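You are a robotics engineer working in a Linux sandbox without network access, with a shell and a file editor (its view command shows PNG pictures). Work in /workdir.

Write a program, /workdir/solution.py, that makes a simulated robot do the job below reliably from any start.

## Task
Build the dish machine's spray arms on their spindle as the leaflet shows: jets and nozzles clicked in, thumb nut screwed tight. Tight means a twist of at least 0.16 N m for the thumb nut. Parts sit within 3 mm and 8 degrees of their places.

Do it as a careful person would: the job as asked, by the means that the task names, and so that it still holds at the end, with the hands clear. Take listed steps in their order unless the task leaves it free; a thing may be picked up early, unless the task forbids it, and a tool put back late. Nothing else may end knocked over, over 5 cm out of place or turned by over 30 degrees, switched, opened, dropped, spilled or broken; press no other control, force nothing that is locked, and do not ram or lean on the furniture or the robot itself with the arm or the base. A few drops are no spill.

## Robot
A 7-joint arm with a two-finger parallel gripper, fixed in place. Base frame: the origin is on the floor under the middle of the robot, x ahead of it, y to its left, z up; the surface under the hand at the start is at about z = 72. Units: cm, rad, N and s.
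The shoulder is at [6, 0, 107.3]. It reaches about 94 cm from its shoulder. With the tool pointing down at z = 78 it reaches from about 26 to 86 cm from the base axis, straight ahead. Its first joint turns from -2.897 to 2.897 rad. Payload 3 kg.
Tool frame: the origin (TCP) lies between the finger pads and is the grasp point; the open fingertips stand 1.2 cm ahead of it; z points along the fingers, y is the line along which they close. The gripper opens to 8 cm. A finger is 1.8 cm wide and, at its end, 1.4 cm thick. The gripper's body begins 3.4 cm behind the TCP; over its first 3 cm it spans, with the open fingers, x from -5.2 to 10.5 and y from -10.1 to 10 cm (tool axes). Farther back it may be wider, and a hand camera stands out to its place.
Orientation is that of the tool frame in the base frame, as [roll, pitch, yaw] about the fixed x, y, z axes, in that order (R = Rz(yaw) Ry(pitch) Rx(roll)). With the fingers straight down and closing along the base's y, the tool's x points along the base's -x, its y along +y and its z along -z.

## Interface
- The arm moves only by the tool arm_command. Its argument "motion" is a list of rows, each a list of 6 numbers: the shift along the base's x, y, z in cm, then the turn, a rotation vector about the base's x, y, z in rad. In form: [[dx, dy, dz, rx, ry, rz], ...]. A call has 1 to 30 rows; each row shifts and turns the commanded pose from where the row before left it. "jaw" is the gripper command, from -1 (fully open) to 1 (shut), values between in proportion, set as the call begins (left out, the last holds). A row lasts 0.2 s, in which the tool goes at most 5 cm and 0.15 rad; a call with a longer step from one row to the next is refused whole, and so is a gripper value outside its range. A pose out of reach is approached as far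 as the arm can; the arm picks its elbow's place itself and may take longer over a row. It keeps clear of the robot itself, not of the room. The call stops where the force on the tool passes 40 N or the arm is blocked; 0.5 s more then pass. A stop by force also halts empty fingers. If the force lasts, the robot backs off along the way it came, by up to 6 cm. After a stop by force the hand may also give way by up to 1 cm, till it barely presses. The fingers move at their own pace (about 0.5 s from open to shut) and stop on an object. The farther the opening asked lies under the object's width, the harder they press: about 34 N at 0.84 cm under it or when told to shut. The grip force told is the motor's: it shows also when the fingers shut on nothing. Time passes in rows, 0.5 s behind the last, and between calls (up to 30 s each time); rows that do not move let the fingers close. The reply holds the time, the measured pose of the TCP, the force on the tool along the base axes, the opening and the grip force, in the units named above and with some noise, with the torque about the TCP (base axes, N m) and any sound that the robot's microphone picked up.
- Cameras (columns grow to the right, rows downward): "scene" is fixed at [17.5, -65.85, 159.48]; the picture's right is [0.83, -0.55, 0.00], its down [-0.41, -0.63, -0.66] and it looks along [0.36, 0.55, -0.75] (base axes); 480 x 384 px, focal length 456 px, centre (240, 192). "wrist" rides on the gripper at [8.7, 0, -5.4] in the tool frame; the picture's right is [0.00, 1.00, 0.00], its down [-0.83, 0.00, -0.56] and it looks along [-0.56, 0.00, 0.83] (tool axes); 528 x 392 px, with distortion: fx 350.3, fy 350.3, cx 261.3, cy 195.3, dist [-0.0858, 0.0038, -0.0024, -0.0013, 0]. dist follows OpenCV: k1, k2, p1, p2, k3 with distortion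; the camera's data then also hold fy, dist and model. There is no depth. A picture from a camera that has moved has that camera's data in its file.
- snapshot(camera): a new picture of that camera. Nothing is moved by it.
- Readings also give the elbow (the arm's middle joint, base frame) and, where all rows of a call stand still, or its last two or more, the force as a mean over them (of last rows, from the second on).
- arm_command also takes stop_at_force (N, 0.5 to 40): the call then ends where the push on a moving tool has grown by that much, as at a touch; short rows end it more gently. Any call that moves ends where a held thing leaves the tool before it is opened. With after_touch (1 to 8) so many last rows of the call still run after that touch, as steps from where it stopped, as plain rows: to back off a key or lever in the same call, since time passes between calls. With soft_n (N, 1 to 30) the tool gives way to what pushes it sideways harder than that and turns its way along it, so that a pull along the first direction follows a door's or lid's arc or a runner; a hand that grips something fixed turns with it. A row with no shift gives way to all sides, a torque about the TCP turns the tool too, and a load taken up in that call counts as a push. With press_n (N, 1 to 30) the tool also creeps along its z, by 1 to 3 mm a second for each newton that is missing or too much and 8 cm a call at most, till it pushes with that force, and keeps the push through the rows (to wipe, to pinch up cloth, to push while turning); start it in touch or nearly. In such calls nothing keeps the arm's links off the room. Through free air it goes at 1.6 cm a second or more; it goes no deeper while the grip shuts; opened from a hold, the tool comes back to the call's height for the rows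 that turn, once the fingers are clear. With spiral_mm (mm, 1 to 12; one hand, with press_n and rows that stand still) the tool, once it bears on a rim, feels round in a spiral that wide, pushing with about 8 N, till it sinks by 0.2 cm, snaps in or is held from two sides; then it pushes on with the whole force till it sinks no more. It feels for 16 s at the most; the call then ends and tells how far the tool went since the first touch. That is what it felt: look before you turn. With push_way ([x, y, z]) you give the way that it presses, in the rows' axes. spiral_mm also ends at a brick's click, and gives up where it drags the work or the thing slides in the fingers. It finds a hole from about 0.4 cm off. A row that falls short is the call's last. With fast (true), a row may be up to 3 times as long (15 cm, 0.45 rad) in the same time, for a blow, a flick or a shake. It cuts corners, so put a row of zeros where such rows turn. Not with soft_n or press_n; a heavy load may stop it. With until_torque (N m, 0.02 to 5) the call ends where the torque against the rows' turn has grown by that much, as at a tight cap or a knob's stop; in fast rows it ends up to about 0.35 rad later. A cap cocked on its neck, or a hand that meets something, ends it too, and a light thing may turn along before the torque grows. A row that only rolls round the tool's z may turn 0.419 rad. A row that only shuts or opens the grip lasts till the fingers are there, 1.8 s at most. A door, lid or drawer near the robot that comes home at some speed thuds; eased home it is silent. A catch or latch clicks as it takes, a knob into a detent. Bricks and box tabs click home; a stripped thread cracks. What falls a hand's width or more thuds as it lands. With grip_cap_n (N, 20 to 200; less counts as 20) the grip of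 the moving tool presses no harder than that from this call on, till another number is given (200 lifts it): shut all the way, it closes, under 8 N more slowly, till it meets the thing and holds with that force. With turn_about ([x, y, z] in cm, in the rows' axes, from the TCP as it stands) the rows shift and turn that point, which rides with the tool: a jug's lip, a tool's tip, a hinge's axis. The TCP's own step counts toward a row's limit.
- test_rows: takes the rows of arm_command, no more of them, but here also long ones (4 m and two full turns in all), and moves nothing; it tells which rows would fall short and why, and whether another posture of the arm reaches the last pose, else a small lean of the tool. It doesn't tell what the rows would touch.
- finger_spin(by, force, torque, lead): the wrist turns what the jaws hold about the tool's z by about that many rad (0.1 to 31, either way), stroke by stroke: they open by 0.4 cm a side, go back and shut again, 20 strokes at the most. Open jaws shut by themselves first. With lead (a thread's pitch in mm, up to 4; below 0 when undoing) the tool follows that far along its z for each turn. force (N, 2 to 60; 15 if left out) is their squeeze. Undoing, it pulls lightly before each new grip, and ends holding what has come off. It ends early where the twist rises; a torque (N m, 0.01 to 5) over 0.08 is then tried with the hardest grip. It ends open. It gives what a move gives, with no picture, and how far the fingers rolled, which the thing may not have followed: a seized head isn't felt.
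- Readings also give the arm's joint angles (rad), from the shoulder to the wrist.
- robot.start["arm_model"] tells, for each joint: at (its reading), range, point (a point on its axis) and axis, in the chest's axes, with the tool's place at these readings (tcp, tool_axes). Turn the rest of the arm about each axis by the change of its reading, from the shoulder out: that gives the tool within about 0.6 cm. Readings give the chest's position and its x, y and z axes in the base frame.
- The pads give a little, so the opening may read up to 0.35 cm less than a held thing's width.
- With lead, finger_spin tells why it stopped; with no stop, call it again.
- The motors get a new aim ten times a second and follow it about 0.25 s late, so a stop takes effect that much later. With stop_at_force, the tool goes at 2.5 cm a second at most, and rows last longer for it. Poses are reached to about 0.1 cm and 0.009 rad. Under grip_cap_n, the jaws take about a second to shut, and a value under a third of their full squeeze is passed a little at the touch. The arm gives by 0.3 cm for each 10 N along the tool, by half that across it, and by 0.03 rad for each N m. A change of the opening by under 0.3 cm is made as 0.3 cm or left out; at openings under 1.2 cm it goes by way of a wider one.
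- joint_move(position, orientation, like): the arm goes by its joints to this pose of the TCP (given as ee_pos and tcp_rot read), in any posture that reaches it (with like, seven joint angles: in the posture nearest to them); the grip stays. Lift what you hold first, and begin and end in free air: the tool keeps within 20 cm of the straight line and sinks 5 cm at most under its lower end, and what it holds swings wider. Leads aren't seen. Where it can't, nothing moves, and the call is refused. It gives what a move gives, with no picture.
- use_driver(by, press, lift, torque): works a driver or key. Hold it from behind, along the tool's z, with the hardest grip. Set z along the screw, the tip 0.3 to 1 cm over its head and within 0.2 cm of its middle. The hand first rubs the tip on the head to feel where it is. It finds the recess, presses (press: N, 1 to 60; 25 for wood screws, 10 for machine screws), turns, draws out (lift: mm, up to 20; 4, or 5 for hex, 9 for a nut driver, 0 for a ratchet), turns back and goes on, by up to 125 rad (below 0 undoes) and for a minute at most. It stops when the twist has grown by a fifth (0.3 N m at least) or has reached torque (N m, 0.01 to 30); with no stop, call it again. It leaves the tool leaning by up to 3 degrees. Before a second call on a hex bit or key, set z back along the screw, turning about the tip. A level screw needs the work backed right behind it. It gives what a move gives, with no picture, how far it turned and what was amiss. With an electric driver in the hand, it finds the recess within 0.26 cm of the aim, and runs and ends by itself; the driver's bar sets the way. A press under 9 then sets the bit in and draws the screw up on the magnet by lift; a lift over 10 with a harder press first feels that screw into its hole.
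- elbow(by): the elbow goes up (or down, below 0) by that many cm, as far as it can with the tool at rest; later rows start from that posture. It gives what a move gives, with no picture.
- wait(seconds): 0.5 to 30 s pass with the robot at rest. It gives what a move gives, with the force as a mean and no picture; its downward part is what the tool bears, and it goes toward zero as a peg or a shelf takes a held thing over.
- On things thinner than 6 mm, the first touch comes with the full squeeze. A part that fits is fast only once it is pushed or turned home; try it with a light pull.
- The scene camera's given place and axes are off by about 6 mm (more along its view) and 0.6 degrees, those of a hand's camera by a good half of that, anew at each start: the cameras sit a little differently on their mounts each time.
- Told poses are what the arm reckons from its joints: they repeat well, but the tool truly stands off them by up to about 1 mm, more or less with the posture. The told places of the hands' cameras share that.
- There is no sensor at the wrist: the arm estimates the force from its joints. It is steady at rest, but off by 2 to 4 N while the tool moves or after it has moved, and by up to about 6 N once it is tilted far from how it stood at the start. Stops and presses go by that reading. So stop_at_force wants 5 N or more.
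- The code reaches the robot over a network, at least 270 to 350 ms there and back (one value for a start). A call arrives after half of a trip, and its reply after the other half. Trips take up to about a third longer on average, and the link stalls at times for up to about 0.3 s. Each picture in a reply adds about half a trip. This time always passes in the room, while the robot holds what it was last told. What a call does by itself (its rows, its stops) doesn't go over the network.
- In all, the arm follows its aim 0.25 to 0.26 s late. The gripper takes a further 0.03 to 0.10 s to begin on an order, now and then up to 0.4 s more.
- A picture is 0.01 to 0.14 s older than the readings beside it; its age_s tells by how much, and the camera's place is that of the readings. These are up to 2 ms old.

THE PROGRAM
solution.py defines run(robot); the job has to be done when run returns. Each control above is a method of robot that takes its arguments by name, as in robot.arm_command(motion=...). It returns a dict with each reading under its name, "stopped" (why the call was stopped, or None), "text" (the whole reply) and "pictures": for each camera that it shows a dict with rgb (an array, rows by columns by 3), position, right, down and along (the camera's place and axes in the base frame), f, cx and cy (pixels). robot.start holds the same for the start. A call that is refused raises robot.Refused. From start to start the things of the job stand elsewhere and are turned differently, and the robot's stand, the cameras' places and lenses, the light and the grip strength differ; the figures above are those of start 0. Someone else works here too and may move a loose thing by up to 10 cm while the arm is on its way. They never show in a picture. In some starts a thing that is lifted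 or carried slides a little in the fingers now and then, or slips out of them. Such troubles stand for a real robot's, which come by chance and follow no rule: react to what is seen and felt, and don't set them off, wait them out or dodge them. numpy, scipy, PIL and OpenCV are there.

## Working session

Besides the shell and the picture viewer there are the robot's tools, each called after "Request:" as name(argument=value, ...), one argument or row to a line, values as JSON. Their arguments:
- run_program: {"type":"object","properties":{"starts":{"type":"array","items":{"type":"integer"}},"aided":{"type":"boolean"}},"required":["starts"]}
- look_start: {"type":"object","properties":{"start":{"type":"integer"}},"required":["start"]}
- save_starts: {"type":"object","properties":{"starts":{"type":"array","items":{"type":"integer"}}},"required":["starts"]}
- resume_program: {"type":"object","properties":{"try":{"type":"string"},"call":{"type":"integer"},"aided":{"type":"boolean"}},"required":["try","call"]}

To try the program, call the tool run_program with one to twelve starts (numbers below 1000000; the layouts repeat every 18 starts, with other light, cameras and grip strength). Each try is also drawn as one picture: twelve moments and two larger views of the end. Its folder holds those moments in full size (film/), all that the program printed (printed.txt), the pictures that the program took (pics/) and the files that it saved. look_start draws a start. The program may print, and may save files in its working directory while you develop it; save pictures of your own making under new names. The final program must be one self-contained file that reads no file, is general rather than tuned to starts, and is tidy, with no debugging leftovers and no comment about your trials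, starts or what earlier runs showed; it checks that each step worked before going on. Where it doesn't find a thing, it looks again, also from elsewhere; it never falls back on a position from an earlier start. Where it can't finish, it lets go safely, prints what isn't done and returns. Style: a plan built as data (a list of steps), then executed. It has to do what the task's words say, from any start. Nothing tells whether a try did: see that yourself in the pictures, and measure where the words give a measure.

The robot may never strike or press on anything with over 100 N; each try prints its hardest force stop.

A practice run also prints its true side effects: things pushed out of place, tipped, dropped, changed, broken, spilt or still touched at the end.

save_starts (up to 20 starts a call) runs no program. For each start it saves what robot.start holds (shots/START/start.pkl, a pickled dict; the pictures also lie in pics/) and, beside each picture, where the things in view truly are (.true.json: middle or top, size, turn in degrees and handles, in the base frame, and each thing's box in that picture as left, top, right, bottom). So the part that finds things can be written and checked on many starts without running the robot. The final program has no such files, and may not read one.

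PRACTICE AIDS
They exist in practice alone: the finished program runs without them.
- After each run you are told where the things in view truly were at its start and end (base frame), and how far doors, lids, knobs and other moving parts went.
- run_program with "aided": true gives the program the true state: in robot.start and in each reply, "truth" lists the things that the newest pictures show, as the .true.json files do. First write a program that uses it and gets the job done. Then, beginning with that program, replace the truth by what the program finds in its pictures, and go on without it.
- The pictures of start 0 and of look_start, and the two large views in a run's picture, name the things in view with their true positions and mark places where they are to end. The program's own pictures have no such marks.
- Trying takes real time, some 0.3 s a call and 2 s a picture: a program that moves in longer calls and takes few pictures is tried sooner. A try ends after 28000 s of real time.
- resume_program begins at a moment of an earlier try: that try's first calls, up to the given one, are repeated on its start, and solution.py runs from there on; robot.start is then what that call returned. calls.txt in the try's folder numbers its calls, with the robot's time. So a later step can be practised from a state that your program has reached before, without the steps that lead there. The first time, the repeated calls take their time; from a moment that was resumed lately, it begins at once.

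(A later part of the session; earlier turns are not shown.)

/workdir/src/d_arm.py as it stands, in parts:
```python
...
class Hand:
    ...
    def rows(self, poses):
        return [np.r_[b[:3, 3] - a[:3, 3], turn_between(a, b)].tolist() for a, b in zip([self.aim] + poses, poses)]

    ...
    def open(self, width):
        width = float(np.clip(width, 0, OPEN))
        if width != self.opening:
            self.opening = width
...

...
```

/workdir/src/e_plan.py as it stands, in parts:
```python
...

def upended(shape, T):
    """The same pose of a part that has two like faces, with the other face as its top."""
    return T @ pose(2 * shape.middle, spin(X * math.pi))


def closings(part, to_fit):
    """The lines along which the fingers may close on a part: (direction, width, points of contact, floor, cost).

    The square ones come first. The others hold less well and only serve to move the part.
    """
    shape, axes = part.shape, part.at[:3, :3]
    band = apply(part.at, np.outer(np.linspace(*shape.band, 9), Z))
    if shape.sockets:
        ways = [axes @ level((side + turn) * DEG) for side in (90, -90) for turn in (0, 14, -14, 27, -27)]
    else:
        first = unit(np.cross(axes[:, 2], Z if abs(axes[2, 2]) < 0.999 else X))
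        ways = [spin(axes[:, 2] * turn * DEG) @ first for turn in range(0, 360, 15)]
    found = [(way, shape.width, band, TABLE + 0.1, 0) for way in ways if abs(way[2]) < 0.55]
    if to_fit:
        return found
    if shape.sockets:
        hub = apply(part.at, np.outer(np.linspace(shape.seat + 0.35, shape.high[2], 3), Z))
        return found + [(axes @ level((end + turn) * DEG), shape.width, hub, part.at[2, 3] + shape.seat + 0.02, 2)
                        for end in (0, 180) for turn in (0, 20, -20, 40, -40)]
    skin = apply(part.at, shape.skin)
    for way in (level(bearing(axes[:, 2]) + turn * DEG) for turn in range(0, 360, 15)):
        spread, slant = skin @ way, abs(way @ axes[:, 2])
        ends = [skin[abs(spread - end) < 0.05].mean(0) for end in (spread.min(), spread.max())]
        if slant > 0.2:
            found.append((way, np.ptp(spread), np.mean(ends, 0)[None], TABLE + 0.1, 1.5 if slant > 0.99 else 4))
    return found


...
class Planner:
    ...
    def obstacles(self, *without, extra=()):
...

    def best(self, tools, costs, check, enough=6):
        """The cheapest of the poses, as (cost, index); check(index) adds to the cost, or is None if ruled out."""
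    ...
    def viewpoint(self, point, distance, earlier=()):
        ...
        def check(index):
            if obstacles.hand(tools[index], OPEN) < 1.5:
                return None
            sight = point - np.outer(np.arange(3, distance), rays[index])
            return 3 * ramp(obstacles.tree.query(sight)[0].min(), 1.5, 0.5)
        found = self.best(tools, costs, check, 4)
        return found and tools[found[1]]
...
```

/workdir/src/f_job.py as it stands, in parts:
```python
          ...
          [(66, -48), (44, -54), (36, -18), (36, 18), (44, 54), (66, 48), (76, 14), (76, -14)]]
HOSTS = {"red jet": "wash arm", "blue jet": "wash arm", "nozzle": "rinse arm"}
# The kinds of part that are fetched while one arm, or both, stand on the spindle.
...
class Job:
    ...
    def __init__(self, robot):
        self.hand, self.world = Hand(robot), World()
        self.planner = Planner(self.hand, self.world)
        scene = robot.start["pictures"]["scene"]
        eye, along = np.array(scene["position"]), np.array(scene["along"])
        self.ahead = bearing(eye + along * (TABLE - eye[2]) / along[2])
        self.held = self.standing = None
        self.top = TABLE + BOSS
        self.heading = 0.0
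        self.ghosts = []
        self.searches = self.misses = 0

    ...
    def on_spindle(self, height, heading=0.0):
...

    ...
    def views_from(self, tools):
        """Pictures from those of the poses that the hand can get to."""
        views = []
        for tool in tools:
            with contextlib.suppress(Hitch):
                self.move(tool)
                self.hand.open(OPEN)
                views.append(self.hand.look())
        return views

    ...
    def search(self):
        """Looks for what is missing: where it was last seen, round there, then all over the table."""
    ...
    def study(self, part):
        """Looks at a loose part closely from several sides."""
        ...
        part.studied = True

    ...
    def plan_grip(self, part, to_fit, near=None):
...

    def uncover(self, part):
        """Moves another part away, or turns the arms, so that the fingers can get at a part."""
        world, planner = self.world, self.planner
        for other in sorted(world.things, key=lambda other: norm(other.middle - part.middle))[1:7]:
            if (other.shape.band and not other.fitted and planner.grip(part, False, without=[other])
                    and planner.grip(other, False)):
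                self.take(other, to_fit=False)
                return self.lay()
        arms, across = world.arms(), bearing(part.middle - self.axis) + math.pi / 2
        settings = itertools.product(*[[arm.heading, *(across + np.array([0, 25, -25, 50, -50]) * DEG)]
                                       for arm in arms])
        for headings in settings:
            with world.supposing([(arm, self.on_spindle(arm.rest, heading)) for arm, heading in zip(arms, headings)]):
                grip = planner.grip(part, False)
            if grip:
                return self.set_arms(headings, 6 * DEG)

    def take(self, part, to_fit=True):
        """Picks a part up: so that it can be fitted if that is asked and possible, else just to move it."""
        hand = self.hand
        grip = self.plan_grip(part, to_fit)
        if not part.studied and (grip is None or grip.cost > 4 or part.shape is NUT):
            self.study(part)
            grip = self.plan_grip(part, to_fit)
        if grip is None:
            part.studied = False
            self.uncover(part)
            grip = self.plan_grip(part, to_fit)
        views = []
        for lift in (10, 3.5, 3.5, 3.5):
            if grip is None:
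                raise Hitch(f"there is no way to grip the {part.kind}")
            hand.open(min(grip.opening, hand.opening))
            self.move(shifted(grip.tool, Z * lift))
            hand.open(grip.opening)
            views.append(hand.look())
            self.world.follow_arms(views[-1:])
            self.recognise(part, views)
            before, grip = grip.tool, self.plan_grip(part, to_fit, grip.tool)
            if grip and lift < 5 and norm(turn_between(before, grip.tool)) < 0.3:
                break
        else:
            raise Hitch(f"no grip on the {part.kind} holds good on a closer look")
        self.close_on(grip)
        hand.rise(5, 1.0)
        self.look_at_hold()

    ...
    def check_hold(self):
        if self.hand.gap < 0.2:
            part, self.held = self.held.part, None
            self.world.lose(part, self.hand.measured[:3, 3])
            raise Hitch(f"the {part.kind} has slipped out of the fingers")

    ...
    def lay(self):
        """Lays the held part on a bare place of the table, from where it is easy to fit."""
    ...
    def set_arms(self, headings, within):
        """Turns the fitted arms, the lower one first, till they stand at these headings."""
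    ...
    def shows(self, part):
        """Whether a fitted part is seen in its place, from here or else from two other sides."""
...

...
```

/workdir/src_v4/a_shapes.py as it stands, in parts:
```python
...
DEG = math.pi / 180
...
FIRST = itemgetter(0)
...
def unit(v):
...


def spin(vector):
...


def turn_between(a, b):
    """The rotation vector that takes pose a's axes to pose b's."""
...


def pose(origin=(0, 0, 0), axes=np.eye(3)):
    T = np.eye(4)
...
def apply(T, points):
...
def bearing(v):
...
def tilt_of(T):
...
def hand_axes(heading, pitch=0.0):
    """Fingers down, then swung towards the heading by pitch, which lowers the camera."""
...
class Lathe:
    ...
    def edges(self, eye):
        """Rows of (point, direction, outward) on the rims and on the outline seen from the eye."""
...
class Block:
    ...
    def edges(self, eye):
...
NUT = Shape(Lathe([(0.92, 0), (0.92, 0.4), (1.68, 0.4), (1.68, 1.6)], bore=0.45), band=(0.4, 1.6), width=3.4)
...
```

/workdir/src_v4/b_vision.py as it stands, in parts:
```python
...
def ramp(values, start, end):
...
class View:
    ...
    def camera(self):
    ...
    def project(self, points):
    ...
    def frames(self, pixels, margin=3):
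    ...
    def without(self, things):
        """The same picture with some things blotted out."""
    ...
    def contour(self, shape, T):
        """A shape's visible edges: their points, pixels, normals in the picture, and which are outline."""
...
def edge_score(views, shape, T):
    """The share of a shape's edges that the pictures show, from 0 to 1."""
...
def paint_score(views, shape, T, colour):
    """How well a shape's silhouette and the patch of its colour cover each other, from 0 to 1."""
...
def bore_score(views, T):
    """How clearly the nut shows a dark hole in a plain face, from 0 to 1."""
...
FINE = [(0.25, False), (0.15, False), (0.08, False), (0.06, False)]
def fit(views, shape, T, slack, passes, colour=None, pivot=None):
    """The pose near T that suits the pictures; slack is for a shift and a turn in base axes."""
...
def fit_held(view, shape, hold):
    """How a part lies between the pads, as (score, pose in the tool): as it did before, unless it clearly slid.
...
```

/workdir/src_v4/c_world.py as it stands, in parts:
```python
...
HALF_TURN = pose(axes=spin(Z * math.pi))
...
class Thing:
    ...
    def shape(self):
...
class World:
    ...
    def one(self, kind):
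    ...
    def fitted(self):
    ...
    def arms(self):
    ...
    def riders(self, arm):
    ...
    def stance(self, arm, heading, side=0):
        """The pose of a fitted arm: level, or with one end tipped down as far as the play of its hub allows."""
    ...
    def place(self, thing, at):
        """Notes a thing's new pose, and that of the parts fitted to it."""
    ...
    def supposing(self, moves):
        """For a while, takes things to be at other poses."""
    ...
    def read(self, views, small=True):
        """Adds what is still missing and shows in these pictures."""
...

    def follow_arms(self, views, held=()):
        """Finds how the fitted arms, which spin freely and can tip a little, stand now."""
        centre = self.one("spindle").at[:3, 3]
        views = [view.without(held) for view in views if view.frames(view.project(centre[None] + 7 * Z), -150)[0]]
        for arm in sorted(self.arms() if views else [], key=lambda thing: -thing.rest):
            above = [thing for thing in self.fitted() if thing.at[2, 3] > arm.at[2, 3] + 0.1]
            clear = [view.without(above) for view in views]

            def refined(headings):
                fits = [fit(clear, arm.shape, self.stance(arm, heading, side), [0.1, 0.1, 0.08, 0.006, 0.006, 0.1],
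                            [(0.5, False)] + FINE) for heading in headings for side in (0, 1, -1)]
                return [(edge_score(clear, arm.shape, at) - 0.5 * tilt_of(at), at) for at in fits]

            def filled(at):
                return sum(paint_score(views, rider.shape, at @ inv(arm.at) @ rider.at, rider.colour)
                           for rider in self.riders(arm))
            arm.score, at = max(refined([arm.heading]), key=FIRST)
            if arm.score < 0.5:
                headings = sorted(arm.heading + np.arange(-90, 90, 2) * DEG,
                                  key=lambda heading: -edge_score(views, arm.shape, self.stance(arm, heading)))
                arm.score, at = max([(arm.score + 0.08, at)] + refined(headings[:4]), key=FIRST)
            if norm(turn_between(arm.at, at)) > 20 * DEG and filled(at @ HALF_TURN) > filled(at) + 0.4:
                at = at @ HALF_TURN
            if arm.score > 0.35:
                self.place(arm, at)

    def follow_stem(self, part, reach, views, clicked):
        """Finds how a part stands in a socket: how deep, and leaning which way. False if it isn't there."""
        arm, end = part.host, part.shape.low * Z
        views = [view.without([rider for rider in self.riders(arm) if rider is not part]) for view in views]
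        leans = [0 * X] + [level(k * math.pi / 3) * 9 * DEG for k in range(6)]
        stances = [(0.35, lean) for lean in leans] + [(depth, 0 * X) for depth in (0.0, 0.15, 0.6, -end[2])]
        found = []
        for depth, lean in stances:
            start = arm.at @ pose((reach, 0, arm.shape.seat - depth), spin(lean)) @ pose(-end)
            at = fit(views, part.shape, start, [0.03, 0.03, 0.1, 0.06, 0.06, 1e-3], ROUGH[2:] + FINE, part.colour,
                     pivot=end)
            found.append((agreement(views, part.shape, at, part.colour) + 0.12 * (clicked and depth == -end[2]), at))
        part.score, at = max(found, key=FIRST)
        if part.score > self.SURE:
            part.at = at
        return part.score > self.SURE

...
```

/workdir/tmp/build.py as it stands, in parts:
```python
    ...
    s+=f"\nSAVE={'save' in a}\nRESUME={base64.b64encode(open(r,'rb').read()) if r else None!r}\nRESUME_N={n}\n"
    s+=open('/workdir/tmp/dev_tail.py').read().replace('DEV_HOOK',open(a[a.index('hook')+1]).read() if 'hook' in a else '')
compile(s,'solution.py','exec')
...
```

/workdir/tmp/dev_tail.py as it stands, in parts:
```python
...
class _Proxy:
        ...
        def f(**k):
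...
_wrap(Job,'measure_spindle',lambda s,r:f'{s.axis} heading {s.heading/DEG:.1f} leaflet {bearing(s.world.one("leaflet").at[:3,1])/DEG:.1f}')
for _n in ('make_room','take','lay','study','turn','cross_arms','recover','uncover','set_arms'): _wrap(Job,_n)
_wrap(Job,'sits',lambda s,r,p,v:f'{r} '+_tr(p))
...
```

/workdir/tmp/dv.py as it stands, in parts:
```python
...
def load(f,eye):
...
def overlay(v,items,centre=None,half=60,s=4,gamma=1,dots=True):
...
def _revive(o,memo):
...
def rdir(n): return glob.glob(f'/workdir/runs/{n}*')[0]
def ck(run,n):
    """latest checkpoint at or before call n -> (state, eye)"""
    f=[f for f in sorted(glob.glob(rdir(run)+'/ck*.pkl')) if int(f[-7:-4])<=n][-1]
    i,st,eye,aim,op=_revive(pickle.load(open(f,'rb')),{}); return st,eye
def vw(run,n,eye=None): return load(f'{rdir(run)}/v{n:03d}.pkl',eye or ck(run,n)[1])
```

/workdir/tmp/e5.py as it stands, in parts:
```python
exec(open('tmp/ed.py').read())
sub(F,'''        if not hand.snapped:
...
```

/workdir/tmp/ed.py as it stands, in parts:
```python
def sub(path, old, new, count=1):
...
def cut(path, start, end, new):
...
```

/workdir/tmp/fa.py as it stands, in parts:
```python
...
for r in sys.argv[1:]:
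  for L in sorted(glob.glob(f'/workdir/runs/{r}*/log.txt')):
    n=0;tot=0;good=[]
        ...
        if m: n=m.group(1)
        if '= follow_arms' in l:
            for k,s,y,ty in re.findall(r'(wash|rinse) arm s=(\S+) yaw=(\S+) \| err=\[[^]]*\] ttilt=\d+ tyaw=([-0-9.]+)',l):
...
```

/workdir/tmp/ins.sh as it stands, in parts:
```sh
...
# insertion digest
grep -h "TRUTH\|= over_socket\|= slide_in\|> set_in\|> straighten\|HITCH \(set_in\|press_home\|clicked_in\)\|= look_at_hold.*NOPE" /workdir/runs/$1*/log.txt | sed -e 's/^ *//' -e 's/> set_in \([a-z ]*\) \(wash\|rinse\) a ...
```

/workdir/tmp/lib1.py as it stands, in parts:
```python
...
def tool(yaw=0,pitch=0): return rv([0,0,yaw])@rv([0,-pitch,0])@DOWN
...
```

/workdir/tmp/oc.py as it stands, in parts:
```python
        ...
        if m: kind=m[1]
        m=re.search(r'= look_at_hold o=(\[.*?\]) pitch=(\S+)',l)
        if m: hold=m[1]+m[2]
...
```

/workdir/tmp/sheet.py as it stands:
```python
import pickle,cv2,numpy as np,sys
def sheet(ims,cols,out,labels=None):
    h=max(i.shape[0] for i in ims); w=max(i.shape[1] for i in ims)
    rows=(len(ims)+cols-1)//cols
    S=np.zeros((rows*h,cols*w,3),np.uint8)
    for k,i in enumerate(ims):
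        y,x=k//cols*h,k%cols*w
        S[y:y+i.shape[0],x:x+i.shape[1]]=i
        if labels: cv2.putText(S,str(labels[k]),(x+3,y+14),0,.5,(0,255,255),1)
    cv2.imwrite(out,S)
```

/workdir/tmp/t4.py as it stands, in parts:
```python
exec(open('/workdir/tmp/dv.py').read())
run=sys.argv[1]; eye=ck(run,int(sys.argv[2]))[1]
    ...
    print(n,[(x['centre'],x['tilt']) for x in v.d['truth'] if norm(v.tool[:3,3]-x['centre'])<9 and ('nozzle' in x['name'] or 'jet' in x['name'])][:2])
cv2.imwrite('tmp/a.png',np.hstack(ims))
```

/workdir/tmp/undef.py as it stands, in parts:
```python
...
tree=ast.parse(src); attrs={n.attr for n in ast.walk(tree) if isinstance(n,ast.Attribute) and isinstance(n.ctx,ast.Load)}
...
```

```bash
cd /workdir && cat tmp/dv.py | head -40; sed -n '/^class View/,/^def adjust/p' src/b_vision.py | head -110; sed -n '/^def bore_score/,/^def agreement/p' src/b_vision.py
```

```text
import sys,glob,pickle,time,os
sys.path.insert(0,'/workdir/tmp')
from sheet import sheet
for _f in sorted(glob.glob('/workdir/src/[a-z]_*.py')): exec(compile(open(_f).read(),_f,'exec'))
np.set_printoptions(suppress=True,linewidth=200,precision=3)
RUNS=sorted(glob.glob('/workdir/runs/00[89]_*'))
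def load(f,eye):
    d=pickle.load(open(f,'rb')); v=View(d['pic'],8. if d['gap']>7.8 else d['gap'],eye); v.d=d; v.rgb=d['pic']['rgb']; return v
def overlay(v,items,centre=None,half=60,s=4,gamma=1,dots=True):
    if centre is None: centre=v.project(apply(items[0][1],items[0][0].middle))
    hw=np.array([half,half] if np.isscalar(half) else half)
    M=np.array([[s,0,s*(hw[0]-centre[0])],[0,s,s*(hw[1]-centre[1])]],float)
    im=cv2.warpAffine(np.ascontiguousarray(v.rgb[:,:,::-1]),M,(int(2*hw[0]*s),int(2*hw[1]*s)),flags=cv2.INTER_CUBIC)
    im=(255*(im/255.)**gamma).astype('u1')
    for sh,T in items:
        _,px,n,o=v.contour(sh,inv(v.camera)@T)
        for p,oo in zip(px@M[:,:2].T+M[:,2],o):
            if dots: cv2.circle(im,(int(p[0]*4),int(p[1]*4)),4,(0,255,255) if oo else (255,0,255),-1,cv2.LINE_AA,2)
    return im
NAME={'arm bearing':'bearing','arm spacer':'spacer','thrust washer':'washer','rinse nozzle':'nozzle','thumb nut':'nut','nozzle rack':'rack','jet rack':'rack','spray arm leaflet':'leaflet'}
def truth_poses(t):
    k=NAME.get(t['name'],t['name']); sh=KINDS[k][0]; c=np.array(t['centre'],float); yaw=t['yaw']*DEG; tilt=t['tilt']*DEG
    if k=='rack': return k,[pose((c[0],c[1],72),spin(Z*yaw))]
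    if k=='leaflet': return k,[pose(c,spin(Z*yaw))]
    Rs=[spin(Z*yaw)] if t['tilt']==0 else [tipped(yaw+j*np.pi/2,tilt) for j in range(4)]
    return k,[pose(c-R@sh.middle,R) for R in Rs]
def world(i):
    eye=Eye(); eye.mount,eye.white,eye.table,th,bare=pickle.load(open(f'/workdir/tmp/w{i}.pkl','rb'))
    w=World(); w.things=[Thing(*t) for t in th]; w.bare=bare; w.rim=cv2.convexHull(bare.astype('f4'))
    return w,[load(f'{RUNS[i]}/s{j}.pkl',eye) for j in range(6)],pickle.load(open(RUNS[i]+'/truth.pk','rb'))
def _revive(o,memo):
    if id(o) in memo: return memo[id(o)]
    if isinstance(o,dict) and '__cls' in o:
        x=memo[id(o)]=object.__new__(globals()[o['__cls']]); x.__dict__.update({k:_revive(v,memo) for k,v in o.items() if k!='__cls'}); return x
    if isinstance(o,dict): return {k:_revive(v,memo) for k,v in o.items()}
    if isinstance(o,list): return [_revive(v,memo) for v in o]
    if isinstance(o,tuple): return tuple(_revive(v,memo) for v in o)
    return o
def rdir(n): return glob.glob(f'/workdir/runs/{n}*')[0]
def ck(run,n):
class View:
    """One picture of the wrist camera."""

    def __init__(self, picture, gap, eye):
        self.eye, self.gap = eye, gap
        left, _, right = np.linalg.svd(np.c_[picture["right"], picture["down"], picture["along"]])
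        self.tool = pose(picture["position"], left @ right) @ inv(MOUNT)
        self.focus = np.array([picture["f"], picture.get("fy", picture["f"])])
        self.centre = np.array([picture["cx"], picture["cy"]])
        self.dist = picture.get("dist", np.zeros(5))
        self.size = np.array(picture["rgb"].shape[1::-1])
        smooth = cv2.GaussianBlur(picture["rgb"].astype("f4"), (0, 0), 0.7)
        self.tones = 16 * np.sqrt(smooth + 4)
        logs = np.log(smooth + 8)
        self.chroma, self.light = logs[..., [0, 2]] - logs[..., 1:2], logs.max(-1)
        self.free = np.ones(self.light.shape, "f4")
        self.layers = {}

    @property
    def camera(self):
        return self.tool @ self.eye.mount

    def pixels(self, points):
        """Where points given in the camera's frame fall in the picture."""
        xy = np.clip(points[..., :2] / np.maximum(points[..., 2:], 0.1), -1.3, 1.3)
        x, y = xy[..., 0], xy[..., 1]
        k1, k2, p1, p2, k3 = self.dist
        r2 = x * x + y * y
        gain = 1 + r2 * (k1 + r2 * (k2 + r2 * k3))
        return self.centre + self.focus * np.stack([x * gain + 2 * p1 * x * y + p2 * (r2 + 2 * x * x),
                                                    y * gain + 2 * p2 * x * y + p1 * (r2 + 2 * y * y)], -1)

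    def project(self, points):
        return self.pixels(apply(inv(self.camera), points))

    def frames(self, pixels, margin=3):
        inside = ((pixels > margin) & (pixels < self.size - 1 - margin)).all(-1)
        return inside & (lookup(self.free, pixels) > 0.5) if len(pixels) else inside

    def behind_fingers(self, points, margin=0.06):
        """Whether a finger stands between the camera and points given in the camera's frame."""
        origin, rays = self.eye.mount[:3, 3], points @ self.eye.mount[:3, :3].T
        boxes = finger_boxes(self.gap) + np.array([[-margin], [margin]])
        cuts = (boxes - origin) / (rays[:, None, None] + 1e-9)
        enter, leave = cuts.min(2).max(-1), cuts.max(2).min(-1)
        return ((enter < leave) & (enter < 1)).any(1)

    def shows(self, points, margin=3):
        local = apply(inv(self.camera), np.atleast_2d(points))
        return self.frames(self.pixels(local), margin) & ~self.behind_fingers(local)

    def layer(self, name):
        """How much each pixel looks like the named colour, from 0 to 1."""
        if name not in self.layers:
            self.layers[name] = self._paint(name)
        return self.layers[name]

    def _paint(self, name):
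        if name == "clear":
            clear = np.ones(self.light.shape, "u1")
            for box in corners_of(finger_boxes(self.gap)):
                blot(clear, self.project(apply(self.tool, box)))
            return cv2.erode(clear, np.ones((7, 7)), borderValue=0).astype("f4")
        if name == "black":
            usual = np.median(self.light[self.layer("clear") > 0])
            return ramp(usual - self.light, 0.45, 0.85) * (1 - self.layer("blue"))
        if name == "hole":
            filled = cv2.morphologyEx(self.light, cv2.MORPH_CLOSE, np.ones((17, 17)))
            return ramp(filled - self.light, 0.1, 0.5)
        chroma = self.chroma - self.eye.white
        if name in PAINTS:
            hue, least = PAINTS[name]
            along, across = chroma @ level(hue)[:2], chroma @ level(hue + math.pi / 2)[:2]
            return ramp(along, least - 0.09, least + 0.09) * ramp(abs(np.arctan2(across, along)), 0.55, 0.3)
        table = self.eye.table
        along, across = chroma @ table / (table @ table), abs(chroma @ unit((-table[1], table[0])))
        if name == "table":
            return ramp(along, 0.35, 0.65) * ramp(along, 2.2, 1.7) * ramp(across, 0.2, 0.1)
        return ramp(along, 0.65, 0.35) * ramp(norm(chroma, axis=-1), 0.4, 0.25)

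    def without(self, things):
        """The same picture with some things blotted out."""
        view = copy.copy(self)
        view.free = self.free.copy()
        for thing in things:
            for lump in (lump for solid in thing.shape.solids for lump in solid.lumps):
                points = apply(inv(self.camera) @ thing.at, lump)
                if (points[:, 2] > 1).any():
                    blot(view.free, self.pixels(points[points[:, 2] > 1]), 3)
        return view

    def contour(self, shape, T):
        """A shape's visible edges: their points, pixels, normals in the picture, and which are outline."""
        rows, outline = shape.edges(inv(T)[:3, 3])
        points = apply(T, rows[:, 0])
        pixels = self.pixels(points)
        way, out = [self.pixels(points + 0.02 * rows[:, k] @ T[:3, :3].T) - pixels for k in (1, 2)]
        normals = unit(way[:, ::-1] * (1, -1))
        normals *= np.where((normals * out).sum(1) < 0, -1, 1)[:, None]
        keep = self.frames(pixels) & (shape.on_fingers | ~self.behind_fingers(points))
        return rows[keep, 0], pixels[keep], normals[keep], outline[keep]

    def search(self, pixels, normals, reach, colour=None):
        """The likeliest edge along each normal: its offset in pixels and its contrast.

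        With a colour, only an edge where that colour ends counts.
        """
        steps = np.arange(-reach - 1.5, reach + 1.6, 0.5)
        line = pixels[:, None] + normals[:, None] * steps[:, None]
        beside = normals[:, None, ::-1] * (0.8, -0.8)
def bore_score(views, T):
    """How clearly the nut shows a dark hole in a plain face, from 0 to 1."""
    scores, around = [], np.array([level(k * math.pi / 8) for k in range(16)])
    for view in views:
        facing = unit(apply(inv(T), view.camera[:3, 3]))[2]
        if abs(facing) > 0.4:
            hole, face = [lookup(view.light, view.project(apply(T, radius * around + Z * height)))
                          for radius, height in ([(0.2, 1.6), (1.1, 1.6)] if facing > 0 else [(0.2, 0), (1.35, 0.4)])]
            scores.append(ramp(np.median(face) - hole.mean(), 0.05, 0.3) * ramp(face.std(), 0.25, 0.1))
    return sum(scores) / (len(scores) + 0.3)


def agreement(views, shape, T, colour):
```

```bash
cd /workdir && export OMP_NUM_THREADS=1 OPENBLAS_NUM_THREADS=1 && sed -n '40,60p' tmp/dv.py && cat > tmp/fa2.py <<'EOF'
exec(open('/workdir/tmp/dv.py').read())
import re
def cks(run): return sorted(int(f[-7:-4]) for f in glob.glob(rdir(run)+'/ck*.pkl'))
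for run in sys.argv[1:]:
    n=0; rows=[]
    for l in open(rdir(run)+'/log.txt'):
        m=re.match(r'\s*#(\d+) snapshot',l)
        if m: n=int(m.group(1))
        if '= follow_arms' in l and 'arm s=' in l: rows.append(n)
    for n in sorted(set(rows)):
        c=max(k for k in cks(run) if k<n)
        i,st,eye,aim,op=_revive(pickle.load(open(f'{rdir(run)}/ck{c:03d}.pkl','rb')),{})
        w=st['world']; v=load(f'{rdir(run)}/v{n:03d}.pkl',eye)
        centre=w.one('spindle').at[:3,3]
        if not v.frames(v.project(centre[None]+7*Z),-150)[0]: continue
        out=[]
        for arm in w.arms():
            t=[t for t in v.d['truth'] if t['name']==arm.kind]
            if not t: out.append(f'{arm.kind[:4]} unseen'); h=arm.heading
            else: h=t[0]['yaw']*DEG
            at=w.stance(arm,h); cnt=len(v.contour(arm.shape,inv(v.camera)@at)[1]); full=len(arm.shape.edges(apply(inv(at),v.camera[:3,3]))[0])
            if cnt/full<.45:
                hs=[k for k in h+np.arange(-90,90,2)*DEG if abs(k-h)>8*DEG]
                sc=[(edge_score([v],arm.shape,w.stance(arm,k)),len(v.contour(arm.shape,inv(v.camera)@w.stance(arm,k))[1])) for k in hs]
                b=max(sc); at2=fit([v],arm.shape,at,[0.1,0.1,0.08,.006,.006,.1],[(0.5,False)]+FINE)
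                out.append(f'{arm.kind[:4]} {cnt}/{full} s={edge_score([v],arm.shape,at2):.2f} e={norm(turn_between(at,at2))/DEG:.0f} wrong {b[0]:.2f} n{b[1]} hub={int(v.shows(at[:3,3]+Z)[0])}')
        if out: print(run[-3:],n,*out,sep=' | ')
EOF
python tmp/fa2.py 035_start198 032_start188 | cut -c1-150 | awk 'NR%2==0' | head -60
```

```text
def ck(run,n):
    """latest checkpoint at or before call n -> (state, eye)"""
    f=[f for f in sorted(glob.glob(rdir(run)+'/ck*.pkl')) if int(f[-7:-4])<=n][-1]
    i,st,eye,aim,op=_revive(pickle.load(open(f,'rb')),{}); return st,eye
def vw(run,n,eye=None): return load(f'{rdir(run)}/v{n:03d}.pkl',eye or ck(run,n)[1])
198 | 132 | wash 134/383 s=0.39 e=0 wrong 0.37 n76 hub=1
198 | 152 | wash 0/409 s=0.00 e=0 wrong 0.00 n0 hub=0
198 | 190 | wash 0/392 s=0.00 e=0 wrong 0.00 n0 hub=0
198 | 213 | wash 69/386 s=0.35 e=0 wrong 0.24 n13 hub=0
198 | 236 | wash 0/368 s=0.00 e=0 wrong 0.39 n6 hub=0
198 | 277 | wash 34/398 s=0.73 e=1 wrong 0.26 n43 hub=0
198 | 319 | wash 7/407 s=0.37 e=1 wrong 0.08 n6 hub=0 | rins 0/327 s=0.00 e=0 wrong 0.00 n0 hub=0
198 | 344 | wash 148/388 s=0.48 e=1 wrong 0.20 n152 hub=0 | rins 142/330 s=0.33 e=1 wrong 0.36 n69 hub=1
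198 | 362 | wash 0/402 s=0.00 e=0 wrong 0.28 n17 hub=0 | rins 0/348 s=0.00 e=0 wrong 0.00 n0 hub=0
198 | 430 | wash 0/392 s=0.00 e=0 wrong 0.00 n0 hub=0 | rins 0/342 s=0.00 e=0 wrong 0.00 n0 hub=0
198 | 493 | wash 0/391 s=0.00 e=0 wrong 0.00 n0 hub=0 | rins 0/340 s=0.00 e=0 wrong 0.00 n0 hub=0
198 | 502 | wash 152/388 s=0.55 e=0 wrong 0.23 n150 hub=0
198 | 578 | wash 62/401 s=0.54 e=0 wrong 0.22 n21 hub=0 | rins 0/335 s=0.00 e=0 wrong 0.01 n4 hub=0
198 | 594 | wash 0/403 s=0.00 e=0 wrong 0.00 n0 hub=0 | rins 0/345 s=0.00 e=0 wrong 0.00 n0 hub=0
198 | 621 | wash unseen | rins unseen | rins 145/350 s=0.73 e=1 wrong 0.68 n138 hub=0
198 | 644 | wash 0/403 s=0.00 e=0 wrong 0.00 n0 hub=0 | rins 0/344 s=0.00 e=0 wrong 0.00 n0 hub=0
198 | 692 | wash 0/397 s=0.00 e=0 wrong 0.00 n8 hub=0 | rins 0/340 s=0.00 e=0 wrong 0.00 n0 hub=0
188 | 124 | wash 0/403 s=0.00 e=0 wrong 0.39 n25 hub=0
188 | 147 | wash 102/381 s=0.43 e=1 wrong 0.31 n54 hub=1
188 | 164 | wash 0/383 s=0.00 e=0 wrong 0.00 n0 hub=0
188 | 202 | wash 0/399 s=0.00 e=0 wrong 0.18 n5 hub=0
188 | 226 | wash 122/391 s=0.47 e=0 wrong 0.27 n87 hub=0
188 | 241 | wash 0/405 s=0.00 e=0 wrong 0.00 n0 hub=0
188 | 276 | wash 0/400 s=0.00 e=0 wrong 0.30 n13 hub=0
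188 | 315 | wash 16/401 s=0.53 e=0 wrong 0.21 n32 hub=0 | rins 0/351 s=0.00 e=0 wrong 0.00 n0 hub=0
188 | 344 | wash 168/391 s=0.45 e=0 wrong 0.18 n175 hub=0 | rins 108/333 s=0.49 e=1 wrong 0.36 n84 hub=1
188 | 401 | wash 0/391 s=0.00 e=0 wrong 0.16 n105 hub=0 | rins 113/337 s=0.62 e=0 wrong 0.15 n90 hub=0
188 | 417 | wash 0/395 s=0.00 e=0 wrong 0.17 n130 hub=0 | rins 108/332 s=0.68 e=0 wrong 0.13 n111 hub=0
188 | 527 | wash 116/393 s=0.36 e=0 wrong 0.20 n111 hub=1 | rins 25/329 s=0.52 e=0 wrong 0.09 n34 hub=0
188 | 573 | wash 159/391 s=0.46 e=0 wrong 0.15 n146 hub=0 | rins 99/330 s=0.48 e=2 wrong 0.39 n82 hub=1
188 | 589 | wash 0/392 s=0.00 e=0 wrong 0.00 n0 hub=0 | rins 0/349 s=0.00 e=0 wrong 0.00 n0 hub=0
```

```bash
cd /workdir && export OMP_NUM_THREADS=1 OPENBLAS_NUM_THREADS=1 && cat > tmp/q.py <<'EOF'
exec(open('/workdir/tmp/dv.py').read())
print([np.round(pickle.load(open(f,'rb'))['pictures']['wrist']['dist'][:2],2).tolist() for f in sorted(glob.glob('shots/*/start.pkl'))])
st,eye=ck('035_start198',621); w=st['world']
v=vw('035_start198',621); arm=w.one('rinse arm')
print(apply(inv(v.camera),arm.at[:3,3]), v.dist)
hs=arm.heading+np.arange(-90,90,6)*DEG
print([(round(edge_score([v],arm.shape,w.stance(arm,k)),2)) for k in hs])
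import re
ns=[];n=0
for l in open(rdir('035_start198')+'/log.txt'):
    m=re.match(r'\s*#(\d+) snapshot',l)
    if m: n=int(m.group(1))
    if '= look_at_hold' in l and 'nut@' in l:
        o=np.array(re.search(r'o=\[([^]]*)\]',l).group(1).split(),float); p=float(re.search(r'pitch=(\S+)',l).group(1)); ns.append((n,o,p,re.search(r'ttilt=(\d+)',l).group(1)))
ims=[]
for n,o,p,tt in ns:
    v=vw('035_start198',n); hold=pose(o,hand_axes(0,p*DEG).T)
    a=fit_held(v,NUT,hold); fl=hold@pose((0,0,2.0),spin(X*math.pi)); b=fit_held(v,NUT,fl)
    print(n,p,tt,'as is %.2f bore %.2f | flipped %.2f bore %.2f'%(a[0],bore_score([v],v.tool@a[1]),b[0],bore_score([v],v.tool@b[1])))
    ims.append(overlay(v,[(NUT,v.tool@a[1])],half=70,s=2,dots=False))
cv2.imwrite('tmp/a.png',np.vstack([np.hstack(ims[:4]),np.hstack(ims[-4:])]))
EOF
python tmp/q.py
```

```text
[[-0.09, 0.0], [-0.09, 0.0], [-0.09, 0.0], [-0.09, 0.0], [-0.09, 0.0], [-0.09, 0.0], [-0.09, 0.0], [-0.09, 0.0], [-0.09, 0.0], [-0.09, 0.0], [-0.09, 0.0], [-0.09, 0.0], [-0.09, 0.0], [-0.09, 0.0], [-0.09, 0.0], [-0.09, 0.0], [-0.09, 0.0], [-0.09, 0.0], [-0.09, 0.0], [-0.09, 0.0], [-0.09, 0.0], [-0.09, 0.0], [-0.09, 0.0]]
[-18.313  12.788  33.872] [-0.086  0.004 -0.002 -0.001  0.   ]
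[np.float64(0.26), np.float64(0.3), np.float64(0.34), np.float64(0.36), np.float64(0.39), np.float64(0.41), np.float64(0.43), np.float64(0.43), np.float64(0.43), np.float64(0.46), np.float64(0.51), np.float64(0.51), np.float64(0.55), np.float64(0.59), np.float64(0.7), np.float64(0.72), np.float64(0.68), np.float64(0.6), np.float64(0.5), np.float64(0.41), np.float64(0.37), np.float64(0.35), np.float64(0.3), np.float64(0.28), np.float64(0.34), np.float64(0.36), np.float64(0.29), np.float64(0.19), np.float64(0.24), np.float64(0.29)]
601 140.3 180 as is 0.74 bore 0.00 | flipped 0.68 bore 0.00
605 140.0 179 as is 0.77 bore 0.00 | flipped 0.70 bore 0.00
628 -147.4 180 as is 0.52 bore 0.00 | flipped 0.44 bore 0.00
630 -147.4 98 as is 0.64 bore 0.00 | flipped 0.42 bore 0.00
651 41.5 90 as is 0.66 bore 0.00 | flipped 0.47 bore 0.00
653 45.1 21 as is 0.66 bore 0.00 | flipped 0.52 bore 0.00
674 0.6 0 as is 0.79 bore 0.61 | flipped 0.47 bore 0.00
676 0.6 0 as is 0.76 bore 0.63 | flipped 0.45 bore 0.00
699 0.7 0 as is 0.79 bore 0.42 | flipped 0.48 bore 0.00
701 0.8 1 as is 0.75 bore 0.10 | flipped 0.45 bore 0.00
```

View /workdir/tmp/a.png

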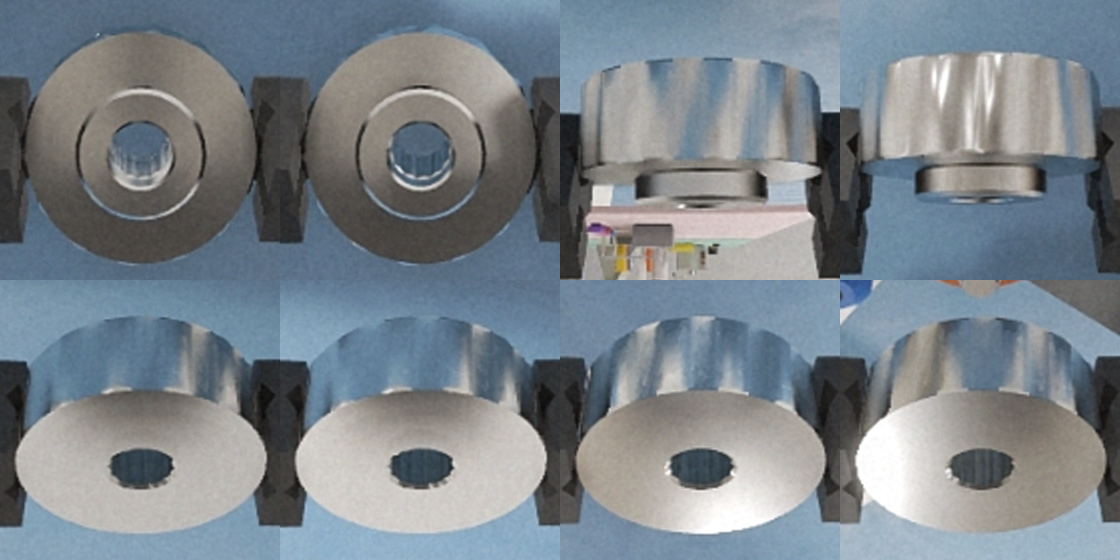

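```bash
cd /workdir && grep -n "^def ring" -A4 src/a_shapes.py && cat > tmp/e6.py <<'EOF'
exec(open('tmp/ed.py').read())
sub(B,'''    def layer(self, name):''','''    def overlooks(self, shape, T):
        """Whether a good share of a shape is in the picture, and seen from well above."""
        return unit((self.camera - T)[:3, 3])[2] > 0.25 and self.shows(apply(T, shape.skin[::4])).mean() > 0.2

    def layer(self, name):''')
cut(C,'    def follow_arms(self','    def follow_stem(','''    def follow_arms(self, views, held=()):
        """Finds how the fitted arms, which spin freely and can tip a little, stand now."""
        for arm in sorted(self.arms(), key=lambda thing: -thing.rest):
            showing = [view.without(held) for view in views if view.overlooks(arm.shape, arm.at)]
            arm.score = 0.0
            if showing:
                self._follow_arm(arm, showing)

    def _follow_arm(self, arm, views):
        above = [thing for thing in self.fitted() if thing.at[2, 3] > arm.at[2, 3] + 0.1]
        clear = [view.without(above) for view in views]

        def refined(headings):
            fits = [fit(clear, arm.shape, self.stance(arm, heading, side), [0.1, 0.1, 0.08, 0.006, 0.006, 0.1],
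                        [(0.5, False)] + FINE) for heading in headings for side in (0, 1, -1)]
            return [(edge_score(clear, arm.shape, at) - 0.5 * tilt_of(at), at) for at in fits]

        def filled(at):
            return sum(paint_score(views, rider.shape, at @ inv(arm.at) @ rider.at, rider.colour)
                       for rider in self.riders(arm))
        arm.score, at = max(refined([arm.heading]), key=FIRST)
        if arm.score < 0.5:
            headings = [heading for heading in arm.heading + np.arange(-90, 90, 2) * DEG
                        if any(view.overlooks(arm.shape, self.stance(arm, heading)) for view in views)]
            headings.sort(key=lambda heading: -edge_score(views, arm.shape, self.stance(arm, heading)))
            arm.score, at = max([(arm.score + 0.08, at)] + refined(headings[:4]), key=FIRST)
        if norm(turn_between(arm.at, at)) > 20 * DEG and filled(at @ HALF_TURN) > filled(at) + 0.4:
            at = at @ HALF_TURN
        if arm.score > 0.35:
            self.place(arm, at)

''')
cut(E,'def upended(shape, T):','def closings(','''def upended(shape, T):
    """A ring or the nut turned over, with its rim where it was."""
    return T @ pose(Z * sum(shape.band), spin(X * math.pi))


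''')
sub(E,'''            return 3 * ramp(obstacles.tree.query(sight)[0].min(), 1.5, 0.5)
        found = self.best(tools, costs, check, 4)''','''            return 6 * ramp(obstacles.tree.query(sight)[0].min(), 1.8, 0.5)
        found = self.best(tools, costs, check, 40)''')
sub(F,'''        held = self.held
        held.part.score, held.hold = fit_held(view, held.part.shape, held.hold)
''','''        held, shape = self.held, self.held.part.shape
        holds = [held.hold, upended(NUT, held.hold)] if shape is NUT else [held.hold]
        held.part.score, held.hold = max((fit_held(view, shape, hold) for hold in holds), key=FIRST)
''')
cut(F,'    def uncover(self, part):','    def take(self','''    def uncover(self, part):
        """Turns the arms, if that lets the fingers get at a part."""
        world = self.world
        arms, across = world.arms(), bearing(part.middle - self.axis) + math.pi / 2
        if not arms or norm((part.middle - self.axis)[:2]) > 32:
            return
        for headings in itertools.product(*[[arm.heading, *(across + np.array([0, 25, -25, 50, -50]) * DEG)]
                                            for arm in arms]):
            with world.supposing([(arm, self.on_spindle(arm.rest, heading)) for arm, heading in zip(arms, headings)]):
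                grip = self.planner.grip(part, False)
            if grip:
                return self.set_arms(headings, 6 * DEG)

    def clear_round(self, part):
        """Moves another part away, if that lets the fingers get at a part."""
        planner = self.planner
        for other in sorted(self.world.things, key=lambda other: norm(other.middle - part.middle))[1:7]:
            if (other.shape.band and not other.fitted and planner.grip(part, False, without=[other])
                    and planner.grip(other, False)):
                self.take(other, to_fit=False)
                return self.lay()

''')
cut(F,'''        grip = self.plan_grip(part, to_fit)
        if not part.studied''','''        views = []
        for lift in (10''','''        grip = self.plan_grip(part, to_fit)
        if grip is None:
            self.uncover(part)
            grip = self.plan_grip(part, to_fit)
        if not part.studied and (grip is None or grip.cost > 4 or part.shape is NUT):
            self.study(part)
            grip = self.plan_grip(part, to_fit)
        if grip is None:
            part.studied = False
            self.clear_round(part)
            grip = self.plan_grip(part, to_fit)
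''')
sub('/workdir/tmp/dev_tail.py',"'uncover','set_arms')","'uncover','clear_round','set_arms','unscrew')")
EOF
python tmp/e6.py && python tmp/undef.py | grep -v "unused local"; python tmp/build.py save
```

```text
213:def ring(radius, height):
214-    return Shape(Lathe([(radius, 0), (radius, height)], bore=0.65, bevel=0.035),
215-                 band=(0, height), width=2 * radius, two_faced=True)
216-
217-
unused globals {'SAVE', 'run', 'RESUME', 'RESUME_N'}
unused methods []
long lines [942, 986, 1472]
2412 lines
```

Request:
run_program(
  starts=[199,203,204,207],
  aided=true,
)

```text
start 199: the program ran to its end; ended at 1544 s after 681 calls; force stops 0; side effects: none; picture: runs/036_start199/film.png
truly, at the start (base frame, cm): arm bearing middle [44.1, -31.8, 74.4], turned -48.0 degrees; wash arm middle [64.1, -46.0, 73.2], turned 59.0 degrees; arm spacer middle [34.9, -40.8, 73.1], turned 50.0 degrees; rinse arm middle [29.8, -79.1, 73.0], turned -108.0 degrees; thrust washer middle [17.2, -63.5, 74.8], turned -127.0 degrees; red jet middle [61.8, -30.4, 73.0], turned 113.0 degrees; blue jet middle [28.7, -41.4, 73.0], turned 79.0 degrees; blue jet middle [38.7, -43.2, 73.0], turned 39.0 degrees; red jet middle [43.3, -50.0, 73.0], turned 47.0 degrees; rinse nozzle middle [41.3, -57.7, 73.3], turned 116.0 degrees; rinse nozzle middle [44.7, -61.6, 72.7], turned -147.0 degrees; rinse nozzle middle [7.0, -77.5, 72.7], turned 15.0 degrees; rinse nozzle middle [31.7, -61.4, 72.7], turned 10.0 degrees; thumb nut middle [34.6, -51.2, 72.9], turned 12.0 degrees; jet rack middle [47.0, -26.7, 73.2], turned -122.0 degrees; nozzle rack middle [17.4, -58.6, 73.3], turned -127.0 degrees
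truly, at the end (base frame, cm): wash arm middle [39.3, -54.9, 77.7], turned 45.0 degrees; arm spacer middle [39.3, -54.8, 80.0], turned 49.0 degrees; rinse arm middle [39.2, -54.8, 82.1], turned -45.0 degrees; thrust washer middle [39.2, -54.8, 83.3], turned -31.0 degrees; red jet middle [48.2, -46.1, 78.6], turned 128.0 degrees; blue jet middle [34.6, -59.4, 78.6], turned 130.0 degrees; blue jet middle [43.9, -50.3, 78.6], turned 127.0 degrees; red jet middle [30.4, -63.6, 78.6], turned -148.0 degrees; rinse nozzle middle [43.1, -58.7, 82.9], turned 157.0 degrees; rinse nozzle middle [35.4, -50.9, 82.9], turned -143.0 degrees; rinse nozzle middle [47.0, -62.7, 82.9], turned -104.0 degrees; rinse nozzle middle [31.5, -47.0, 82.9], turned 172.0 degrees; thumb nut middle [39.2, -54.8, 84.4], turned 122.0 degrees; nozzle rack middle [17.4, -58.6, 73.3], turned -127.0 degrees; jet rack middle [47.0, -26.7, 73.2], turned -122.0 degrees; spray arm leaflet middle [57.4, -78.9, 85.3], turned -136.0 degrees
second blue jet in an inner socket: the blue jet is not where it was
second nozzle in the rinse arm: the socket for the nozzle is out of reach
fourth nozzle in the rinse arm: the socket for the nozzle is out of reach
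The spray arms are built.

start 203: the program ran to its end; ended at 1454 s after 630 calls; force stops 0; side effects: none; picture: runs/036_start203/film.png
truly, at the start (base frame, cm): arm bearing middle [50.4, -0.5, 72.5], turned -12.0 degrees; wash arm middle [77.2, 9.6, 73.2], turned 81.0 degrees; arm spacer middle [51.0, 5.0, 73.1], turned 178.0 degrees; rinse arm middle [72.0, -43.1, 73.0], turned -93.0 degrees; thrust washer middle [64.2, -48.6, 74.8], turned -94.0 degrees; red jet middle [45.6, 20.0, 73.0], turned -139.0 degrees; blue jet middle [71.6, -8.4, 73.3], turned 141.0 degrees; blue jet middle [76.8, -19.9, 73.0], turned -133.0 degrees; red jet middle [56.9, 25.9, 73.0], turned -21.0 degrees; rinse nozzle middle [77.2, -27.0, 72.7], turned 19.0 degrees; rinse nozzle middle [52.5, -33.1, 72.7], turned 134.0 degrees; rinse nozzle middle [78.3, -47.2, 72.7], turned -179.0 degrees; rinse nozzle middle [69.7, -24.2, 72.7], turned -157.0 degrees; thumb nut middle [65.5, -35.0, 74.7], turned 33.0 degrees; jet rack middle [62.1, 6.7, 73.2], turned -77.0 degrees
truly, at the end (base frame, cm): wash arm middle [66.5, -16.0, 77.7], turned 90.0 degrees; arm spacer middle [66.5, -16.0, 80.0], turned -150.0 degrees; rinse arm middle [66.5, -16.0, 82.1], turned 1.0 degrees; thrust washer middle [66.6, -16.0, 83.3], turned -6.0 degrees; red jet middle [66.6, -3.5, 78.6], turned 172.0 degrees; blue jet middle [66.5, -22.5, 78.6], turned -25.0 degrees; blue jet middle [66.5, -9.5, 78.6], turned 147.0 degrees; red jet middle [66.5, -28.5, 78.6], turned -89.0 degrees; rinse nozzle middle [72.1, -16.0, 82.9], turned -42.0 degrees; rinse nozzle middle [61.1, -16.2, 82.8], turned -98.0 degrees; rinse nozzle middle [55.5, -16.3, 82.9], turned -171.0 degrees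; rinse nozzle middle [77.5, -15.8, 82.9], turned -19.0 degrees; thumb nut middle [66.5, -16.0, 84.4], turned 95.0 degrees; jet rack middle [62.1, 6.7, 73.2], turned -77.0 degrees; spray arm leaflet middle [94.0, -18.6, 85.3], turned -88.0 degrees; nozzle rack middle [61.7, -44.5, 73.3], turned -94.0 degrees
thumb nut screwed tight: the nut is not where it was
thumb nut screwed tight: the nut is not where it was
The spray arms are built.

start 204: the program ran to its end; ended at 1407 s after 631 calls; force stops 0; side effects: none; picture: runs/036_start204/film.png
truly, at the start (base frame, cm): arm bearing middle [38.0, 48.4, 72.5], turned 70.0 degrees; wash arm middle [43.6, 69.4, 73.2], turned 135.0 degrees; arm spacer middle [42.0, 53.6, 73.4], turned 44.0 degrees; rinse arm middle [82.3, 39.5, 73.0], turned -44.0 degrees; thrust washer middle [77.3, 27.4, 74.8], turned -58.0 degrees; red jet middle [58.1, 63.4, 73.0], turned 80.0 degrees; blue jet middle [28.1, 50.0, 73.0], turned -51.0 degrees; blue jet middle [65.9, 45.8, 73.0], turned 119.0 degrees; red jet middle [53.9, 56.1, 73.0], turned -73.0 degrees; rinse nozzle middle [61.4, 19.2, 72.7], turned 25.0 degrees; rinse nozzle middle [57.6, 23.3, 72.7], turned 41.0 degrees; rinse nozzle middle [54.6, 26.4, 72.7], turned -159.0 degrees; rinse nozzle middle [71.2, 10.6, 72.7], turned 57.0 degrees; thumb nut middle [63.2, 40.9, 72.8], turned -89.0 degrees; nozzle rack middle [72.8, 29.3, 73.3], turned -58.0 degrees
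truly, at the end (base frame, cm): wash arm middle [54.9, 46.3, 77.7], turned 134.0 degrees; arm spacer middle [54.8, 46.3, 80.0], turned 115.0 degrees; rinse arm middle [54.9, 46.3, 82.1], turned -137.0 degrees; thrust washer middle [54.8, 46.3, 83.3], turned 9.0 degrees; red jet middle [46.1, 55.3, 78.6], turned -137.0 degrees; blue jet middle [50.3, 51.0, 78.6], turned -136.0 degrees; blue jet middle [59.4, 41.7, 78.6], turned -102.0 degrees; red jet middle [63.6, 37.4, 78.6], turned -69.0 degrees; rinse nozzle middle [46.8, 38.8, 82.9], turned -137.0 degrees; rinse nozzle middle [58.9, 50.1, 82.9], turned -31.0 degrees; rinse nozzle middle [62.9, 53.8, 82.9], turned -56.0 degrees; rinse nozzle middle [50.9, 42.5, 82.9], turned -55.0 degrees; thumb nut middle [54.8, 46.3, 84.4], turned -82.0 degrees; jet rack middle [33.6, 61.9, 73.2], turned -45.0 degrees; nozzle rack middle [72.8, 29.6, 73.3], turned -62.0 degrees; spray arm leaflet middle [76.1, 66.0, 85.3], turned -44.0 degrees
The spray arms are built.

start 207: the program ran to its end; ended at 1328 s after 599 calls; force stops 0; side effects: none; picture: runs/036_start207/film.png
truly, at the start (base frame, cm): arm bearing middle [44.3, 64.9, 72.5], turned -53.0 degrees; wash arm middle [44.7, 75.9, 73.2], turned 135.0 degrees; arm spacer middle [36.3, 58.9, 75.0], turned -33.0 degrees; rinse arm middle [75.3, 42.8, 73.0], turned 150.0 degrees; thrust washer middle [71.6, 27.8, 74.8], turned -45.0 degrees; red jet middle [14.0, 67.4, 73.0], turned 145.0 degrees; blue jet middle [46.7, 57.2, 73.0], turned 118.0 degrees; blue jet middle [41.9, 54.2, 73.0], turned -8.0 degrees; red jet middle [23.2, 55.3, 73.0], turned -92.0 degrees; rinse nozzle middle [74.9, 31.6, 72.7], turned -170.0 degrees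; rinse nozzle middle [59.8, 21.8, 72.7], turned -156.0 degrees; rinse nozzle middle [81.2, 25.2, 72.7], turned 10.0 degrees; rinse nozzle middle [60.0, 39.6, 72.7], turned 32.0 degrees; thumb nut middle [68.4, 17.7, 73.4], turned -8.0 degrees; jet rack middle [31.7, 66.9, 73.2], turned -27.0 degrees
truly, at the end (base frame, cm): wash arm middle [51.3, 49.9, 77.7], turned -45.0 degrees; arm spacer middle [51.3, 49.9, 80.0], turned -10.0 degrees; rinse arm middle [51.3, 49.9, 82.1], turned 45.0 degrees; thrust washer middle [51.3, 49.9, 83.3], turned 33.0 degrees; red jet middle [60.1, 41.0, 78.6], turned -44.0 degrees; blue jet middle [55.9, 45.2, 78.6], turned -162.0 degrees; blue jet middle [46.8, 54.5, 78.6], turned -78.0 degrees; red jet middle [42.6, 58.8, 78.6], turned -144.0 degrees; rinse nozzle middle [43.5, 42.1, 82.9], turned -121.0 degrees; rinse nozzle middle [55.2, 53.7, 82.9], turned -30.0 degrees; rinse nozzle middle [47.4, 46.0, 82.9], turned -39.0 degrees; rinse nozzle middle [59.1, 57.6, 82.9], turned -55.0 degrees; thumb nut middle [51.3, 49.9, 84.4], turned 141.0 degrees; nozzle rack middle [66.7, 28.6, 73.3], turned -44.0 degrees; spray arm leaflet middle [70.4, 71.6, 85.3], turned -47.0 degrees; jet rack middle [31.7, 66.9, 73.2], turned -27.0 degrees
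second blue jet in an inner socket: the socket for the blue jet is out of reach
The spray arms are built.
```

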